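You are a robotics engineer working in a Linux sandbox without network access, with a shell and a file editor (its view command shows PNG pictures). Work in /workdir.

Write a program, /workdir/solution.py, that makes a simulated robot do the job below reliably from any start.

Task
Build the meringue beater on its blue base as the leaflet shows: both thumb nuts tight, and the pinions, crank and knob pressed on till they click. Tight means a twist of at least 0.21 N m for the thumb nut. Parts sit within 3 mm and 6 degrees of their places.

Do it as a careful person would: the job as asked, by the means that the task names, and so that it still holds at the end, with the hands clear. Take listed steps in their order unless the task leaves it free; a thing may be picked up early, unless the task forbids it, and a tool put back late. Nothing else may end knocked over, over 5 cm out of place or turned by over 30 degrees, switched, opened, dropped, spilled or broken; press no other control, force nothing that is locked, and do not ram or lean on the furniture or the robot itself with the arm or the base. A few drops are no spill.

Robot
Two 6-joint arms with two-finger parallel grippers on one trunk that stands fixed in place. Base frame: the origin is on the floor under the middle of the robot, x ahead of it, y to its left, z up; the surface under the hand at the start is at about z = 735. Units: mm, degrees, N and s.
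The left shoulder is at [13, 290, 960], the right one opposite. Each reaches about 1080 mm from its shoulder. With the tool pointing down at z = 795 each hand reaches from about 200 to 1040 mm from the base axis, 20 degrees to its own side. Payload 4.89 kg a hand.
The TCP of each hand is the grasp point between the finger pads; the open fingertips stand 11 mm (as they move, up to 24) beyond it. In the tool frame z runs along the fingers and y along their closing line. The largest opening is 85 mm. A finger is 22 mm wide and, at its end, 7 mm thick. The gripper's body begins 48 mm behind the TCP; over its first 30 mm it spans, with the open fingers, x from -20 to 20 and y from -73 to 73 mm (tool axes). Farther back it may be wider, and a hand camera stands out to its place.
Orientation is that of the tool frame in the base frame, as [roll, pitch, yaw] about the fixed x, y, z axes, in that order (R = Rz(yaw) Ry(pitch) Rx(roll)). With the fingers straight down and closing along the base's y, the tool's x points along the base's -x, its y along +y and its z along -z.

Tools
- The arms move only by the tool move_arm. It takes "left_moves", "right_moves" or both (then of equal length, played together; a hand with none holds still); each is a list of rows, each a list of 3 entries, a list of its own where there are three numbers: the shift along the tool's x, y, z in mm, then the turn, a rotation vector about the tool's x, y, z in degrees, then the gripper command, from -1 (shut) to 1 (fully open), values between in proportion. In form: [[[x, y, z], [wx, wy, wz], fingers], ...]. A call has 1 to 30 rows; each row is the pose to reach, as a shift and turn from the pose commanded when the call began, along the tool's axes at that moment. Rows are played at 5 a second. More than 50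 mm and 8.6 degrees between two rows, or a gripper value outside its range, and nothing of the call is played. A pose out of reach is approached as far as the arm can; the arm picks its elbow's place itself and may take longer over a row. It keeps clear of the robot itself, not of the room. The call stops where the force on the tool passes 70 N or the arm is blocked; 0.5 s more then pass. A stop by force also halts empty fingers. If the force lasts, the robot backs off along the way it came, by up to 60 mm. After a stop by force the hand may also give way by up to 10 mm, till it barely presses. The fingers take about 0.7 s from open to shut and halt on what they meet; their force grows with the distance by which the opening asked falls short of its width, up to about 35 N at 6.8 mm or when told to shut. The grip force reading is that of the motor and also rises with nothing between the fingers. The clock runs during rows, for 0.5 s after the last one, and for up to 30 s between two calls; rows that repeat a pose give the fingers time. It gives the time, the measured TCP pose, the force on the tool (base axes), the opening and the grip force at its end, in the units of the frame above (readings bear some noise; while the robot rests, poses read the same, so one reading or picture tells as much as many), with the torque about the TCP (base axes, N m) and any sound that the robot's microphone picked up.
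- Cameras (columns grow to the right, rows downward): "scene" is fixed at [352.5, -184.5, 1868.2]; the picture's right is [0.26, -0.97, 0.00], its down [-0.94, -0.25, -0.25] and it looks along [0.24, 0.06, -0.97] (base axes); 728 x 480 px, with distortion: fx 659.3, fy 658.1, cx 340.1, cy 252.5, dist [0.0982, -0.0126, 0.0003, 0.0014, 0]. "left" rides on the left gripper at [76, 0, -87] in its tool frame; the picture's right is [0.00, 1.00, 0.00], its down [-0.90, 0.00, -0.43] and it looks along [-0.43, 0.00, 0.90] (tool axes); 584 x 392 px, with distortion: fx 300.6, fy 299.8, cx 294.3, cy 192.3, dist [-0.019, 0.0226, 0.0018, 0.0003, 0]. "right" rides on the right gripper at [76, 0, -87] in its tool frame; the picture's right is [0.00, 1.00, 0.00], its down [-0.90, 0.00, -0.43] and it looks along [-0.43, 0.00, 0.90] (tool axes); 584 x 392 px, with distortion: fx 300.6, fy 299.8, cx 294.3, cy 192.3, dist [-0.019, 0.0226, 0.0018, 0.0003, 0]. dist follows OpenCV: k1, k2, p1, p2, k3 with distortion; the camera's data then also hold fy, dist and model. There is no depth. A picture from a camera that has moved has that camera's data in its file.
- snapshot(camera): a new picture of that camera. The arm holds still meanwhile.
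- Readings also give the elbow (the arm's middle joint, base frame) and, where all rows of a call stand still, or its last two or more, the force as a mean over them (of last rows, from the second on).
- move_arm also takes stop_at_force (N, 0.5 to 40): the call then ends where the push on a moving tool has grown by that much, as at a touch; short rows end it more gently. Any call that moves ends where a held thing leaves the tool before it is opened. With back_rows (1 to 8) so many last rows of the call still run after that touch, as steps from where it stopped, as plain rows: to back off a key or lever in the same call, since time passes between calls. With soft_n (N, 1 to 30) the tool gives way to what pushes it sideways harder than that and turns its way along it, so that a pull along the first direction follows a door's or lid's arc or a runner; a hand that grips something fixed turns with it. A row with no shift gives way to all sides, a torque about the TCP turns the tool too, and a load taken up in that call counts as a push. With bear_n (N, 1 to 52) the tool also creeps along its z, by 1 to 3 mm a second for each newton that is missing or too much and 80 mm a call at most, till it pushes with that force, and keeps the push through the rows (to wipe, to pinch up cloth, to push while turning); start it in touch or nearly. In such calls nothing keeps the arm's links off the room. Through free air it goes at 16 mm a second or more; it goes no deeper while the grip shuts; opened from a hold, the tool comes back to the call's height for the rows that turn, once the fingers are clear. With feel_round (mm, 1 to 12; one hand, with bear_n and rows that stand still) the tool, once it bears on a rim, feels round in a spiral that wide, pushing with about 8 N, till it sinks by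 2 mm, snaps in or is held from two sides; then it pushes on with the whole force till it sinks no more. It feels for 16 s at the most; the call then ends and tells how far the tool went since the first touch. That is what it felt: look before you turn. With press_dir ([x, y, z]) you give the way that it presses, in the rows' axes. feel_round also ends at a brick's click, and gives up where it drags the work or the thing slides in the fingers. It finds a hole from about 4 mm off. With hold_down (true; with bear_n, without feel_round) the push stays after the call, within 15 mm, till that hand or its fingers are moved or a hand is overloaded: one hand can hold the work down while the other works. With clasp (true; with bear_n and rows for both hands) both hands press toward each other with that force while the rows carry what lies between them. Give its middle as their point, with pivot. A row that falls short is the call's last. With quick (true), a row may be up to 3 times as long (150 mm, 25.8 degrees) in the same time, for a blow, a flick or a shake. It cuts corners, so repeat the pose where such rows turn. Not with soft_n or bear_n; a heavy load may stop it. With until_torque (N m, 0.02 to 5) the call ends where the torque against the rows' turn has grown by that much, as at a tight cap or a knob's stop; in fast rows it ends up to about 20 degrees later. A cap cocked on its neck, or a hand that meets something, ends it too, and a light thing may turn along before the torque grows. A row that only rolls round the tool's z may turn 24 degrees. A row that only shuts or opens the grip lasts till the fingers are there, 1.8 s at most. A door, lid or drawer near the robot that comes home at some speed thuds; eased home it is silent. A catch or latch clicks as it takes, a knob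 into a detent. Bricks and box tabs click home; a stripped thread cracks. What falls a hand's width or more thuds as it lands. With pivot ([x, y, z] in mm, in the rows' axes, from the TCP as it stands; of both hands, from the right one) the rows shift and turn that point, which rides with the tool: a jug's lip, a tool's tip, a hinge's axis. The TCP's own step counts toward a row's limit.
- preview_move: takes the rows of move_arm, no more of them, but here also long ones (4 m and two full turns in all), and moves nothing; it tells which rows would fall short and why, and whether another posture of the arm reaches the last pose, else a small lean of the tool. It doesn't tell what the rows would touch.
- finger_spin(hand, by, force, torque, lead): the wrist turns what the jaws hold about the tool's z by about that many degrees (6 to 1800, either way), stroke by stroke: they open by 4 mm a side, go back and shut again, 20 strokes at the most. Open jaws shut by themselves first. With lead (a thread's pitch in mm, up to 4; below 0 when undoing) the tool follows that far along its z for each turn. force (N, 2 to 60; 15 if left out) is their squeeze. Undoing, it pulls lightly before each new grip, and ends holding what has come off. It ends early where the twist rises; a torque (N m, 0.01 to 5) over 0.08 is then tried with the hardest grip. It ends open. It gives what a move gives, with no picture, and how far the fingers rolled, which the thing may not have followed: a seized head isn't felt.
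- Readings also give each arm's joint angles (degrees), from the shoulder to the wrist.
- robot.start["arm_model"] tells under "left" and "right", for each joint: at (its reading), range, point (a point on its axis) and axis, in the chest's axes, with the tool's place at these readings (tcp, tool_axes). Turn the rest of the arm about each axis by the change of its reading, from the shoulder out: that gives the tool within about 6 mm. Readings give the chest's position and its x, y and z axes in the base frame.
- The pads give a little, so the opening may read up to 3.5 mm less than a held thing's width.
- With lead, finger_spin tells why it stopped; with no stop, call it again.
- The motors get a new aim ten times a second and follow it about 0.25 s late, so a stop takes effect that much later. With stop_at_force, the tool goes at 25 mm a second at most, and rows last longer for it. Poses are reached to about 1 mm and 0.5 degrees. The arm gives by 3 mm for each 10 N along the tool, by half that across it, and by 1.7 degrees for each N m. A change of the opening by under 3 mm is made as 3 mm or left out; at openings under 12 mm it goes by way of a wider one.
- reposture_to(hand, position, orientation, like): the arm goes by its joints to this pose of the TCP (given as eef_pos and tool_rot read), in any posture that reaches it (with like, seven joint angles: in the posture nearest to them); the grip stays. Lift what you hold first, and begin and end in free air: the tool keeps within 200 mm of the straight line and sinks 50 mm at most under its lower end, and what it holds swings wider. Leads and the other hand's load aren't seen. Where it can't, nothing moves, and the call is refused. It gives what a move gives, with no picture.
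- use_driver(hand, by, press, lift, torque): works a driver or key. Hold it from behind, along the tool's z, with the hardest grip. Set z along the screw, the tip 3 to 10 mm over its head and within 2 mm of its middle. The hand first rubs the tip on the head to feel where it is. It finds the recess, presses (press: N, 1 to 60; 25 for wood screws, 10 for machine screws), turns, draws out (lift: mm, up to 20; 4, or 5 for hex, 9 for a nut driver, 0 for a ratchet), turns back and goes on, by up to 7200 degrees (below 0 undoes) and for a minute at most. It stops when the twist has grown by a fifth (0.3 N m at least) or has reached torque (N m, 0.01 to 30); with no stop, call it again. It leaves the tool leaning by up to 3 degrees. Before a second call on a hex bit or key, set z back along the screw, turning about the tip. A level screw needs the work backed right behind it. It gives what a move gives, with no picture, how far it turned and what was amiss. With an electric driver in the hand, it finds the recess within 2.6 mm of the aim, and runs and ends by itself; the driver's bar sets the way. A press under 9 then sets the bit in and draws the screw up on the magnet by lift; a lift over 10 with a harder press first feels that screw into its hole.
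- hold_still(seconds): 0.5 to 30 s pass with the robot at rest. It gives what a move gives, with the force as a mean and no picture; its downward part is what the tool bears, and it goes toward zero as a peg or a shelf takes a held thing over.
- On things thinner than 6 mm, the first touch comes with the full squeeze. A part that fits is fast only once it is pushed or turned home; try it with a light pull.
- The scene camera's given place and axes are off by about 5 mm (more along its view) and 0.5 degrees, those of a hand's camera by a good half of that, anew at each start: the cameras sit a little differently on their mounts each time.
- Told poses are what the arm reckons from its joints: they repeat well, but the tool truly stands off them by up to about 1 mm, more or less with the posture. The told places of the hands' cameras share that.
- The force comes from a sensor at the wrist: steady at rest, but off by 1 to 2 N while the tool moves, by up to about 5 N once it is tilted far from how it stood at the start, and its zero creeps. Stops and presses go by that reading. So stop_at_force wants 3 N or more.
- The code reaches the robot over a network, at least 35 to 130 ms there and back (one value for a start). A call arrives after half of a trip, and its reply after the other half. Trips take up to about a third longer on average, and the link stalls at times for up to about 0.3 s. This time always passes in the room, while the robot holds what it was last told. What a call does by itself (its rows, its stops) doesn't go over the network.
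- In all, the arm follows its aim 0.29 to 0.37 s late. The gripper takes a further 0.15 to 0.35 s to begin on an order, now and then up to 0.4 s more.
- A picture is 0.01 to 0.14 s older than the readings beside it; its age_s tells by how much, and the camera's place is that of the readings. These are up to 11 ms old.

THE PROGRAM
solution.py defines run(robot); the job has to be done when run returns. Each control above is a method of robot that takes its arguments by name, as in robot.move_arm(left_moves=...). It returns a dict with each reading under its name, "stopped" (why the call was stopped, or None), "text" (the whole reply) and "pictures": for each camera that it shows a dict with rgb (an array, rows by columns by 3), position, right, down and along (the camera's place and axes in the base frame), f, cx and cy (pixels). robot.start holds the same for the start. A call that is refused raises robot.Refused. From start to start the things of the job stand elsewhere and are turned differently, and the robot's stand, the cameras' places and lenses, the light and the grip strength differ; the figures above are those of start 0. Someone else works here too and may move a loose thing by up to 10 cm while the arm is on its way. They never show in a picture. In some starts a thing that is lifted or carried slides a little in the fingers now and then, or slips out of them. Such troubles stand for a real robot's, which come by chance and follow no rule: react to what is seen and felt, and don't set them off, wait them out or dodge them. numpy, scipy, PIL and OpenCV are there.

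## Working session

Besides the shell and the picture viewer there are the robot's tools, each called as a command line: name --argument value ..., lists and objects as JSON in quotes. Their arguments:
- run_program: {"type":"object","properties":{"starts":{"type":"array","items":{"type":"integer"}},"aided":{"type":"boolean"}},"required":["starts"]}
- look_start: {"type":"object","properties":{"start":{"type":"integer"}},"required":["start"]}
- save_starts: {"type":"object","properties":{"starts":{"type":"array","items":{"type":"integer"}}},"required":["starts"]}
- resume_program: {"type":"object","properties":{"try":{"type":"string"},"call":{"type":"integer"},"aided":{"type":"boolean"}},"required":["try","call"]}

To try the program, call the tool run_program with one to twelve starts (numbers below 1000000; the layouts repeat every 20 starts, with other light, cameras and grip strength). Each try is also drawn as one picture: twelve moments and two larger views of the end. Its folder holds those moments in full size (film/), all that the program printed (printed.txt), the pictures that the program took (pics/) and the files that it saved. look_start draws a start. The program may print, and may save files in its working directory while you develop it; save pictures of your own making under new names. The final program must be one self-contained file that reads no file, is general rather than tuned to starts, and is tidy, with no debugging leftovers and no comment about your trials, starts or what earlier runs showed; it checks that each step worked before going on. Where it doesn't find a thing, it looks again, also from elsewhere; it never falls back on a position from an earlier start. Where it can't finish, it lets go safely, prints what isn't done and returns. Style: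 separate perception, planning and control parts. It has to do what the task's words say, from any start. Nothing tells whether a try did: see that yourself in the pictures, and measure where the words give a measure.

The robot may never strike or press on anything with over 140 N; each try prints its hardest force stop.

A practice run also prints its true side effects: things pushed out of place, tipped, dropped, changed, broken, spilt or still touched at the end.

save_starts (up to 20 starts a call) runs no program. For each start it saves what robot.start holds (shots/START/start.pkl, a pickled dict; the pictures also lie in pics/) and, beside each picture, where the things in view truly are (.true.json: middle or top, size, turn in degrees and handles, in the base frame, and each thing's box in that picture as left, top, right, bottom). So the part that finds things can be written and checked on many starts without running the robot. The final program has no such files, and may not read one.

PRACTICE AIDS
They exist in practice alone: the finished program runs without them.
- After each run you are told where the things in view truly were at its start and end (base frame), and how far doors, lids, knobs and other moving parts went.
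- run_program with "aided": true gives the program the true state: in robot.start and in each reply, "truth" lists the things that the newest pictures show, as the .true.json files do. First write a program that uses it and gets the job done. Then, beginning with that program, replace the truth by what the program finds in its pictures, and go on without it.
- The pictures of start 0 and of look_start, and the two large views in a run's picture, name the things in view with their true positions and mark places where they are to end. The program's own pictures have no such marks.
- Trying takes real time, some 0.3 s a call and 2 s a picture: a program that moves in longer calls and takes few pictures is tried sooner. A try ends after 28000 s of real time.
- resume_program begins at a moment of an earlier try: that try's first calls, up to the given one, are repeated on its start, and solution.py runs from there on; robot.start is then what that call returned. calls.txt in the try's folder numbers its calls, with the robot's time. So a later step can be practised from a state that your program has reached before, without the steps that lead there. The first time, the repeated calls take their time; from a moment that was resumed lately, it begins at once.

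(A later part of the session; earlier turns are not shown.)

```bash
cd /workdir && wc -l src/*.py && cat build.py ed.py
```

```text
   11 src/00_head.py
  234 src/10_geometry.py
  255 src/20_parts.py
  233 src/30_vision.py
  226 src/35_survey.py
  145 src/37_scene.py
  189 src/40_planning.py
  144 src/45_moves.py
   49 src/50_control.py
 1486 total
import glob, sys, re
def source(final=False, upto='99'):
    parts=[open(f).read().rstrip('\n') for f in sorted(glob.glob('/workdir/src/*.py')) if f.split('/')[-1][:2]<=upto]
    text='\n\n\n'.join(parts)+'\n'
    if final:
        text=re.sub(r'\n*# ?BEGINDEV.*?# ?ENDDEV\n','\n',text,flags=re.S)
        text=''.join(l for l in text.splitlines(True) if not l.rstrip().endswith('#DEV'))
    return text
if __name__=='__main__':
    text=source('--final' in sys.argv)
    extra=[a for a in sys.argv[1:] if a.endswith('.py')]
    for f in extra: text+='\n\n'+open(f).read()
    open('/workdir/solution.py','w').write(text); compile(text,'solution.py','exec'); print(len(text.splitlines()),'lines')
def sub(f,a,b,n=1):
    import glob
    f=glob.glob(f'/workdir/src/{f}*')[0] if f[0].isdigit() else f
    s=open(f).read(); assert s.count(a)>=1,(f,a); assert n==0 or s.count(a)==1,('many',f,a); open(f,'w').write(s.replace(a,b))
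def between(f,a,b,new):
    """replace from the start of a up to (not including) b; b=None: to the end"""
    import glob
    f=glob.glob(f'/workdir/src/{f}*')[0] if f[0].isdigit() else f
    s=open(f).read(); i=s.index(a); j=len(s) if b is None else s.index(b,i+1); open(f,'w').write(s[:i]+new+s[j:])
```

```bash
cd /workdir && cat src/00_head.py src/10_geometry.py src/20_parts.py
```

```text
"""Builds the meringue beater on its base, in the order of the leaflet."""

from dataclasses import dataclass, field
from functools import cached_property, lru_cache
from itertools import product

import cv2
import numpy as np
from scipy.ndimage import label, median_filter, minimum_filter1d
from scipy.spatial import ConvexHull
from scipy.spatial.transform import Rotation
# ----------------------------------------------------------------------------
# Geometry: poses are 4 x 4 matrices, lengths are mm, angles are degrees
# ----------------------------------------------------------------------------

UP = np.array([0.0, 0.0, 1.0])


def pose(position=(0, 0, 0), rotation=None):
    T = np.eye(4)
    T[:3, 3] = position
    if rotation is not None:
        T[:3, :3] = rotation
    return T


def turn(x=0.0, y=0.0, z=0.0):
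    """The pose that turns by a rotation vector."""
    return pose(rotation=cv2.Rodrigues(np.radians([float(x), float(y), float(z)]))[0])


def shift(x=0.0, y=0.0, z=0.0):
    return pose((x, y, z))


def inverse(T):
    return pose(-T[:3, :3].T @ T[:3, 3], T[:3, :3].T)


def apply(T, points):
    return np.asarray(points, float) @ T[:3, :3].T + T[:3, 3]


def rotation_vector(T):
    return Rotation.from_matrix(T[:3, :3]).as_rotvec(degrees=True)


def heading(T):
    """The direction of a pose's x axis, seen from above."""
    return np.degrees(np.arctan2(T[1, 0], T[0, 0]))


def tilt(T):
    """The angle between a pose's z axis and the vertical."""
    return np.degrees(np.arccos(np.clip(T[2, 2], -1, 1)))


def wrap(angle, period=360.0):
    return (angle + period / 2) % period - period / 2


def norm(v):
    return np.linalg.norm(v, axis=-1)


def unit(v):
    return v / (norm(v)[..., None] + 1e-12)


def about(point, T):
    """The motion T, carried out about the given point."""
    return shift(*point) @ T @ shift(*-np.asarray(point, float))


def blend(A, B, t):
    """The pose at fraction t of the straight way from A to B."""
    T = A @ turn(*(t * rotation_vector(inverse(A) @ B)))
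    T[:3, 3] = (1 - t) * A[:3, 3] + t * B[:3, 3]
    return T


def circle(x, y, radius, count=72):
    a = np.linspace(0, 2 * np.pi, count, endpoint=False)
    return np.c_[x + radius * np.cos(a), y + radius * np.sin(a)]


def rectangle(x0, y0, x1, y1):
    return np.array([(x0, y0), (x1, y0), (x1, y1), (x0, y1)], float)


def hull(*circles):
    """The convex outline round circles given as (x, y, radius)."""
    points = np.vstack([circle(*c) for c in circles])
    return points[ConvexHull(points).vertices]


def resample(outline, spacing):
    """Evenly spaced points of a closed, anticlockwise outline, and its directions there."""
    closed = np.vstack([outline, outline[:1]])
    sides = np.diff(closed, axis=0)
    run = np.r_[0, np.cumsum(norm(sides))]
    count = max(int(round(run[-1] / spacing)), 12)
    at = (np.arange(count) + 0.5) * run[-1] / count
    side = np.searchsorted(run, at) - 1
    along = unit(sides[side])
    return closed[side] + along * (at - run[side])[:, None], along


class Field:
    """The signed distance to a flat figure, tabulated on a grid."""

    def __init__(self, outline, holes=()):
        self.cell = max(0.2, np.ptp(outline, axis=0).max() / 600)
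        self.corner = outline.min(0) - 6
        self.size = np.ceil((outline.max(0) + 6 - self.corner) / self.cell).astype(int)
        inside = np.zeros(self.size[::-1], np.uint8)
        for figure, value in [(outline, 1)] + [(hole, 0) for hole in holes]:
            grid = np.round((figure - self.corner) / self.cell * 16).astype(np.int32)
            cv2.fillPoly(inside, [grid], value, shift=4)
        outward = cv2.distanceTransform(1 - inside, cv2.DIST_L2, 5)
        inward = cv2.distanceTransform(inside, cv2.DIST_L2, 5)
        self.table = (outward - np.maximum(inward - 1, 0)) * self.cell

    def __call__(self, u, v):
        u, v = (u - self.corner[0]) / self.cell, (v - self.corner[1]) / self.cell
        i, j = np.clip(u, 0, self.size[0] - 1), np.clip(v, 0, self.size[1] - 1)
        du, dv = np.abs(u - i) * self.cell, np.abs(v - j) * self.cell
        near = self.table[(j + 0.5).astype(int), (i + 0.5).astype(int)]
        return np.where(du + dv > 0, np.hypot(du, dv) + near * np.where(du * dv > 0, 0.6, 1.0), near)


class Shape:
    """A solid made of turned and of extruded pieces, with the edges that a camera sees of it."""

    def __init__(self, spacing=2.0):
        self.spacing = spacing
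        self.pieces = []
        self.cones = []
        self.lumps = []
        self.points = np.zeros((0, 3))
        self.tangents = np.zeros((0, 3))
        self.skin = np.zeros((0, 3))

    def line(self, outline, z, spacing=None):
        """Adds a closed, level edge."""
        flat, along = resample(outline, spacing or self.spacing)
        self.points = np.vstack([self.points, np.c_[flat, np.full(len(flat), z)]])
        self.tangents = np.vstack([self.tangents, np.c_[along, np.zeros(len(flat))]])
        return self

    def upright(self, x, y, z0, z1):
        """Adds a vertical edge."""
        z = np.arange(z0 + self.spacing / 2, z1, self.spacing)
        self.points = np.vstack([self.points, np.c_[np.full(len(z), x), np.full(len(z), y), z]])
        self.tangents = np.vstack([self.tangents, np.tile(UP, (len(z), 1))])
        return self

    def turned(self, profile, rims=(), sides=True, x=0.0, y=0.0, solid=True):
        """Adds a body of revolution. profile: (radius, z) corners, from the bottom round the
        outside to the top; rims: which of them show as circles; sides: whether its flanks show."""
        profile = np.array(profile, float)
        if solid:
            mirrored = profile.copy()
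            mirrored[profile[:, 0] == 0, 0] = -5
            self.pieces.append((Field(mirrored), (x, y), None))
        for r, z in profile[list(rims)]:
            self.line(circle(x, y, r), z)
        rings = np.array([np.c_[circle(x, y, r, 16), np.full(16, z)] for r, z in profile])
        if profile[:, 0].min() > 20:
            self.lumps += [rings[:, [k - 1, k]].reshape(-1, 3) for k in range(16)]
        else:
            self.lumps += [np.vstack(pair) for pair in zip(rings[:-1], rings[1:])]
        for (r0, z0), (r1, z1) in zip(profile[:-1], profile[1:]):
            if sides and z1 - z0 >= 2.5:
                self.cones.append((x, y, r0, z0, r1, z1))
            for t in np.linspace(0, 1, int(np.hypot(r1 - r0, z1 - z0) / 6) + 2):
                r, z = r0 + t * (r1 - r0), z0 + t * (z1 - z0)
                ring = circle(x, y, r, int(r) + 4)
                self.skin = np.vstack([self.skin, np.c_[ring, np.full(len(ring), z)]])
        return self

    def extruded(self, outline, z0, z1, holes=(), edges=True, corners=False):
        """Adds a plate with round holes (x, y, radius)."""
        self.pieces.append((Field(outline, [circle(*hole) for hole in holes]), None, (z0, z1)))
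        for z in (z0, z1) if edges else ():
            for figure in [outline] + [circle(*hole) for hole in holes]:
                self.line(figure, z)
        for x, y in outline if corners else ():
            self.upright(x, y, z0, z1)
        rim = np.vstack([resample(outline, 6.0)[0], outline[:4]])
        self.lumps.append(np.vstack([np.c_[rim, np.full(len(rim), z)] for z in (z0, z1)]))
        for z in np.linspace(z0, z1, int((z1 - z0) / 6) + 2):
            self.skin = np.vstack([self.skin, np.c_[rim, np.full(len(rim), z)]])
        return self

    @cached_property
    def bounds(self):
        return self.skin.min(0), self.skin.max(0)

    @cached_property
    def corners(self):
        return np.array(list(product(*np.transpose(self.bounds))))

    @cached_property
    def middle(self):
        return (self.bounds[0] + self.bounds[1]) / 2

    @cached_property
    def size(self):
        return norm(self.bounds[1] - self.bounds[0])

    def distance(self, points, reach=np.inf):
        """The signed distance of points; beyond the given reach, only a lower bound of it."""
        low, high = self.bounds
        result = norm(np.maximum(np.maximum(low - points, points - high), 0))
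        near = result <= reach
        x, y, z = points[near].T
        best = np.full(len(x), np.inf)
        for field, axis, span in self.pieces:
            if axis is not None:
                d = field(np.hypot(x - axis[0], y - axis[1]), z)
            else:
                flat, high = field(x, y), np.maximum(span[0] - z, z - span[1])
                d = np.where((flat > 0) & (high > 0), np.hypot(flat, high), np.maximum(flat, high))
            best = np.minimum(best, d)
        result[near] = best
        return result

    def edges(self, eye):
        """Points and directions of all edges and silhouettes, for an eye in the shape's frame."""
        points, tangents = [self.points], [self.tangents]
        for x, y, r0, z0, r1, z1 in self.cones:
            dx, dy = eye[0] - x, eye[1] - y
            cosine = (r0 + (r1 - r0) / (z1 - z0) * (eye[2] - z0)) / max(np.hypot(dx, dy), 1e-6)
            if abs(cosine) >= 0.98:
                continue
            count = max(int((z1 - z0) / self.spacing), 1)
            t = ((np.arange(count) + 0.5) / count)[:, None]
            for sign in (-1, 1):
                a = np.arctan2(dy, dx) + sign * np.arccos(cosine)
                low = np.array([x + r0 * np.cos(a), y + r0 * np.sin(a), z0])
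                high = np.array([x + r1 * np.cos(a), y + r1 * np.sin(a), z1])
                points.append(low + t * (high - low))
                tangents.append(np.tile(unit(high - low), (count, 1)))
        return np.vstack(points), np.vstack(tangents)
# ----------------------------------------------------------------------------
# The things of the job. A part's frame has its origin under its axis, with z
# up, x along the line of the posts and y toward the back as it sits in the
# finished beater.
# ----------------------------------------------------------------------------

BENCH_Z = 735.0
POST_X = 82.0
WHISK_X, WHISK_Y = 21.0, -12.0
GEAR_Y = 19.7
CRANK_THROW = 48.0
RACK_HOLE_X = 34.0
PAD_WIDTH, PAD_LENGTH, PAD_THICKNESS = 22.0, 37.5, 7.5
FULL_OPENING = 85.2


def fingertip(opening):
    """How far the fingertips stand beyond the TCP."""
    return float(np.interp(opening, [0, 10, 21, 32, 43, 54, 64, 75, 85.3],
                           [24.1, 24.4, 24.2, 23.4, 22.1, 20.2, 17.8, 14.6, 10.9]))


@dataclass(eq=False)
class Grip:
    """A way to hold a part."""
    held: np.ndarray        # the part's pose in the tool frame
    point: tuple            # of the part, between the pads
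    width: float
    opening: float          # of the jaws on the way in and out
    lean: float             # of the tool, from the part's axis
    risk: float


def grips(point, width, depths, closing=90.0, room=16.0, flips=(0,), risk=0.0):
    """Grips on a point of a part. depths: for each lean, how far the point lies inside the fingertips."""
    result = []
    for flip, (lean, depth) in product(flips, depths.items()):
        for signed in sorted({lean, -lean}):
            tool = shift(*point) @ turn(z=closing - 90 + flip) @ turn(y=180 + signed)
            tool = tool @ shift(z=depth - fingertip(width))
            result.append(Grip(inverse(tool), point, width, min(width + room, FULL_OPENING), lean, risk))
    return result


@dataclass(eq=False)
class Rest:
    """A way in which a part stays on the bench."""
    pose: np.ndarray        # above a point of the bench
    level: float            # the height at which its colour shows
    period: float = 360.0   # it looks the same after this turn; 0 where it is round
    risk: float = None      # of setting it down this way; None where that is never done
    depth: float = 1.0      # how far above `level` it adds to the coloured patch


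@dataclass(eq=False)
class Kind:
    name: str
    shape: Shape
    colour: str
    rests: list
    sure: float             # the score from which a sighting of it is believed
    count: int = 1
    round: bool = False
    grips: list = field(default_factory=list)


def lying(shape, roll):
    """The pose in which a shape rests on the bench once it is turned by `roll`."""
    x, y, _ = apply(roll, shape.middle)
    return shift(-x, -y, -apply(roll, shape.skin)[:, 2].min()) @ roll


def teeth(count, root, tip):
    middle = (root + tip) / 2
    tooth = np.array([(root, -1.58), (middle, -1.58), (tip, -0.8), (tip, 0.8), (middle, 1.58), (root, 1.58)])
    return np.vstack([tooth @ turn(z=360 * k / count)[:2, :2].T for k in range(count)])


def base_kind():
    shape = Shape(3.0).extruded(hull(*[(i * 80, j * 40, 26) for i in (1, -1) for j in (1, -1)]), 3, 14.8)
    shape.turned([(52.4, 14.8), (55, 14.8), (55, 20.6), (52.4, 20.6)], rims=(1, 2, 3), sides=False)
    for x in (POST_X, -POST_X):
        shape.turned([(0, 14.8), (10, 14.8), (9, 20.7), (6.9, 20.7), (6.9, 132), (3.9, 132), (3.9, 186.8),
                      (2.8, 188), (0, 188)], rims=(1, 2, 4, 6), x=x)
    return Kind('base', shape, 'blue', [Rest(pose(), 14, 180)], 1.15)


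def jar_kind():
    shape = Shape(3.0).turned([(0, 0), (49.5, 0), (50, 112), (47.5, 112), (47, 4), (0, 4)], sides=False)
    for z, radius in ((30.6, 49.5), (55.6, 49.5), (81.7, 49.5), (110.5, 49.5)):
        shape.line(circle(0, 0, radius), z)
    return Kind('jar', shape, 'glass', [Rest(pose(), 110.5, 0, 0)], 0.52, round=True,
                grips=grips((0, 48.1, 100), 4, {0: 14, 15: 14, 30: 14}, room=22, flips=(0, 180)))


def seal_kind():
    shape = Shape(2.5).turned([(45.5, 7), (50.5, 7), (50.5, 0), (53, 0), (53, 12), (45.5, 12)],
                              rims=(0, 3, 4, 5))
    return Kind('seal', shape, 'red', [Rest(pose(), 11, 0, 0)], 1.05, round=True,
                grips=grips((0, 48.6, 9), 8.8, {0: 6.5, 15: 4.5}, room=13, flips=(0, 180)))


def deck_kind():
    outline = hull((POST_X, 0, 13), (-POST_X, 0, 13), (0, 0, 56.5))
    shape = Shape(2.5).extruded(outline, 0, 8, [(x, WHISK_Y, 17.5) for x in (WHISK_X, -WHISK_X)])
    for x in (POST_X, -POST_X):
        shape.turned([(5.7, 8), (10.5, 8), (10.5, 34), (5.7, 34)], rims=(1, 2, 3), x=x)
    shape.turned([(5.2, 8), (8.3, 8), (8.3, 18), (5.2, 18)], rims=(1, 2, 3), y=GEAR_Y)
    return Kind('deck', shape, 'blue', [Rest(pose(), 7, risk=0)], 1.15,
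                grips=grips((0, WHISK_Y, 4), 14.5, {0: 2.5}, closing=0, room=9, flips=(0, 180))
                + grips((0, GEAR_Y, 14), 16.6, {0: 4.5, 20: 1}, flips=(0, 180), risk=6))


def whisk_kind():
    shape = Shape(1.5).turned([(0, 0), (6, 1), (13, 14), (15, 27), (13.7, 39), (3, 68), (0, 68)], sides=False)
    shape.turned([(0, 68), (2.5, 68), (2.5, 107.5), (15.3, 107.5), (16.6, 109), (16.6, 115.5), (20.1, 115.5),
                  (20.1, 118.3), (7, 118.3), (7, 123.3), (4, 123.3), (4, 138.6), (2.8, 140), (0, 140)],
                 rims=(3, 6, 7, 8, 9, 11))
    rests = [Rest(pose(), 117, 0, 6), Rest(lying(shape, turn(y=86.7)), 20, risk=1),
             Rest(lying(shape, turn(y=93)), 24)]
    return Kind('whisk', shape, 'grey', rests, 0.95, 2, True,
                grips((0, 0, 132), 8, {0: 7, 15: 6, 30: 3.8, 42: 1.9})
                + grips((0, 0, 88), 5, {87: 12, 107: 11}, risk=1))


def pinion_kind():
    shape = Shape(0.8).extruded(teeth(11, 7.7, 12.35), 0, 10, [(0, 0, 4.7)])
    shape.turned([(4.7, 10), (8, 10), (8, 16), (4.7, 16)], rims=(2, 3))
    return Kind('pinion', shape, 'yellow', [Rest(pose(), 9, 360 / 11, 0)], 0.6, 2, True,
                grips((0, 0, 9), 21, {0: 7, 15: 4.5, 30: 2}))


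def gear_kind():
    holes = [(x, y, 4.25) for x, y in circle(0, 0, 15.47, 6)]
    shape = Shape(1.2).extruded(teeth(30, 25.25, 29.2), 15.6, 24.2, holes)
    shape.turned([(0, 0), (4, 0), (4, 15.6), (0, 15.6)])
    shape.turned([(0, 24.2), (5.5, 24.2), (5.5, 41.6), (3.53, 42.6), (3.53, 55), (2.5, 56), (0, 56)], rims=(1, 2, 4))
    return Kind('gear', shape, 'red', [Rest(pose(), 23, 60, 4)], 0.6, round=True,
                grips=grips((0, 0, 35), 11, {0: 8.5, 15: 6, 30: 3.8}))


def bridge_kind():
    outline = hull((POST_X, 0, 12.1), (-POST_X, 0, 12.1), (0, GEAR_Y, 15.8))
    shape = Shape(2.0).extruded(outline, 0, 6, [(POST_X, 0, 5.75), (-POST_X, 0, 5.75), (0, GEAR_Y, 6.4)])
    return Kind('bridge', shape, 'grey', [Rest(shift(z=16), 21), Rest(pose(), 5, risk=0)], 1.25,
                grips=grips((0, 11.7, 3), 47.6, {0: 5, 15: 3}, flips=(0, 180))
                + grips((0, 11.7, 3), 47.6, {0: 1.8}, flips=(0, 180), risk=2))


def nut_kind():
    shape = Shape(1.0).turned([(3.9, 0), (7, 0), (7, 6), (13.8, 6), (13.8, 15.2), (13, 16), (3.9, 16)], rims=(3, 4, 6))
    return Kind('nut', shape, 'grey', [Rest(pose(), 15, 0, 0)], 1.15, 2, True,
                grips((0, 0, 11), 27.6, {0: 8, 15: 6, 30: 4}))


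def crank_kind():
    shape = Shape(1.0).turned([(4.4, 0), (10, 0), (10, 19), (8.6, 20), (0, 20)], rims=(0, 1, 2))
    shape.extruded(rectangle(8.7, -5.1, CRANK_THROW - 6.2, 5.1), 0, 7.8)
    shape.turned([(0, 0), (8, 0), (8, 9), (2.4, 9), (2.4, 26), (0, 26)], rims=(1, 2, 4), x=CRANK_THROW)
    sides = [Rest(lying(shape, turn(x=90 * s) @ turn(z=-2.4 * s)), 10, risk=1) for s in (1, -1)]
    return Kind('crank', shape, 'grey', sides + [Rest(pose(), 7, risk=0)], 1.2,
                grips=grips((0, 0, 11), 20, {0: 8.5, 15: 6}, flips=(0, 180))
                + grips((0, 0, 13.6), 20, {40: 0}, closing=0, room=12, flips=(0, 180), risk=1)
                + grips((0, 0, 20), 20, {90: 7.5}, closing=0, room=12, flips=(0, 180), risk=1))


def knob_kind():
    shape = Shape(1.0).turned([(3, 0), (8.3, 0), (8, 5.8), (11.65, 18), (12.5, 25), (10.5, 32.1), (5, 35.3), (0, 36)],
                              rims=(0, 1, 5))
    return Kind('knob', shape, 'rough', [Rest(lying(shape, turn(y=81.5)), 13, risk=1), Rest(pose(), 25, 0, 3)],
                0.9, round=True, grips=grips((0, 0, 24), 25, {0: 12, 20: 9, 40: 4.6, 55: 6.5, 82: 10, 105: 7}))


def rack_kind():
    shape = Shape(4.0).extruded(rectangle(-67.5, -38, 67.5, 38), 0, 7)
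    shape.extruded(rectangle(-67.5, -26, 67.5, 26), 122, 130, [(x, 0, 17.7) for x in (RACK_HOLE_X, -RACK_HOLE_X)])
    for x in (-67.5, 60.5):
        shape.extruded(rectangle(x, -26, x + 7, 26), 7, 122, edges=False, corners=True)
    return Kind('rack', shape, 'grey', [Rest(pose(), 6, 180)], 0.95)


def block_kind():
    shape = Shape(2.0).extruded(rectangle(-23, -23, 23, 23), 0, 18, [(0, 0, 4.5)])
    return Kind('block', shape, 'wood', [Rest(pose(), 17, 90)], 1.15)


def bridge_rest_kind():
    shape = Shape(3.0).extruded(rectangle(-104, -15, 104, 27), 0, 5)
    for x in (-61, 49):
        shape.extruded(rectangle(x, -15, x + 12, 27), 5, 16)
    return Kind('bridge rest', shape, 'wood', [], np.inf)


def leaflet_kind():
    shape = Shape(8.0).extruded(rectangle(-210.5, 0, 210.5, 300), -3, 0)
    return Kind('leaflet', shape, 'foreign', [Rest(shift(z=4.5) @ turn(x=60), 4, depth=250)], 1.2)


BASE, JAR, SEAL, DECK, WHISK = base_kind(), jar_kind(), seal_kind(), deck_kind(), whisk_kind()
PINION, GEAR, BRIDGE, NUT = pinion_kind(), gear_kind(), bridge_kind(), nut_kind()
CRANK, KNOB, RACK, BLOCK = crank_kind(), knob_kind(), rack_kind(), block_kind()
BRIDGE_REST, LEAFLET = bridge_rest_kind(), leaflet_kind()


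@dataclass(eq=False)
class Body:
    """A thing and where it is believed to be."""
    kind: Kind
    pose: np.ndarray
    built_in: bool = False

    @property
    def middle(self):
        return apply(self.pose, self.kind.shape.middle)

    def distance(self, points, reach=np.inf):
        return self.kind.shape.distance(apply(inverse(self.pose), points), reach)


@dataclass(eq=False)
class Step:
    """One part of the leaflet."""
    name: str
    kind: Kind
    seat: tuple             # of the part's origin, in the frame of the base
    rise: float             # this far above its seat it is still free of the beater
    host: str = None        # the earlier part that it is centred on, where not the base
    finish: str = None      # 'press' or 'screw'


STEPS = [
    Step('jar', JAR, (0, 0, 15), 12),
    Step('seal', SEAL, (0, 0, 120), 14, 'jar'),
    Step('deck', DECK, (0, 0, 132), 63),
    Step('left whisk', WHISK, (-WHISK_X, WHISK_Y, 24.5), 123, 'deck'),
    Step('right whisk', WHISK, (WHISK_X, WHISK_Y, 24.5), 123, 'deck'),
    Step('left pinion', PINION, (-WHISK_X, WHISK_Y, 148), 23, 'left whisk', 'press'),
    Step('right pinion', PINION, (WHISK_X, WHISK_Y, 148), 23, 'right whisk', 'press'),
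    Step('drive gear', GEAR, (0, GEAR_Y, 134), 23, 'deck'),
    Step('bridge', BRIDGE, (0, 0, 166), 31),
    Step('left thumb nut', NUT, (-POST_X, 0, 172), 23, finish='screw'),
    Step('right thumb nut', NUT, (POST_X, 0, 172), 23, finish='screw'),
    Step('crank', CRANK, (0, GEAR_Y, 176), 21, 'drive gear', 'press'),
    Step('knob', KNOB, (CRANK_THROW, GEAR_Y, 185), 24, 'crank', 'press'),
]


def finger_blocks(opening):
    """The corners, in the tool frame, of convex blocks that make up the fingers."""
    y, tip = opening / 2, fingertip(opening)
    pad = rectangle(y, tip - PAD_LENGTH, y + PAD_THICKNESS, tip)
    bone = rectangle(y + 6, tip - 40, y + 14, tip - 6)
    links = [(y - 1, tip - 42), (y + 14, tip - 37), (y + 34, tip - 45), (y / 2 + 54, -66), (y / 2 - 1, -66)]
    return [np.array([(x, side * u, v) for u, v in outline for x in (-half, half)])
            for outline, half in ((pad, PAD_WIDTH / 2), (bone, 8), (links, 19)) for side in (1, -1)]
```

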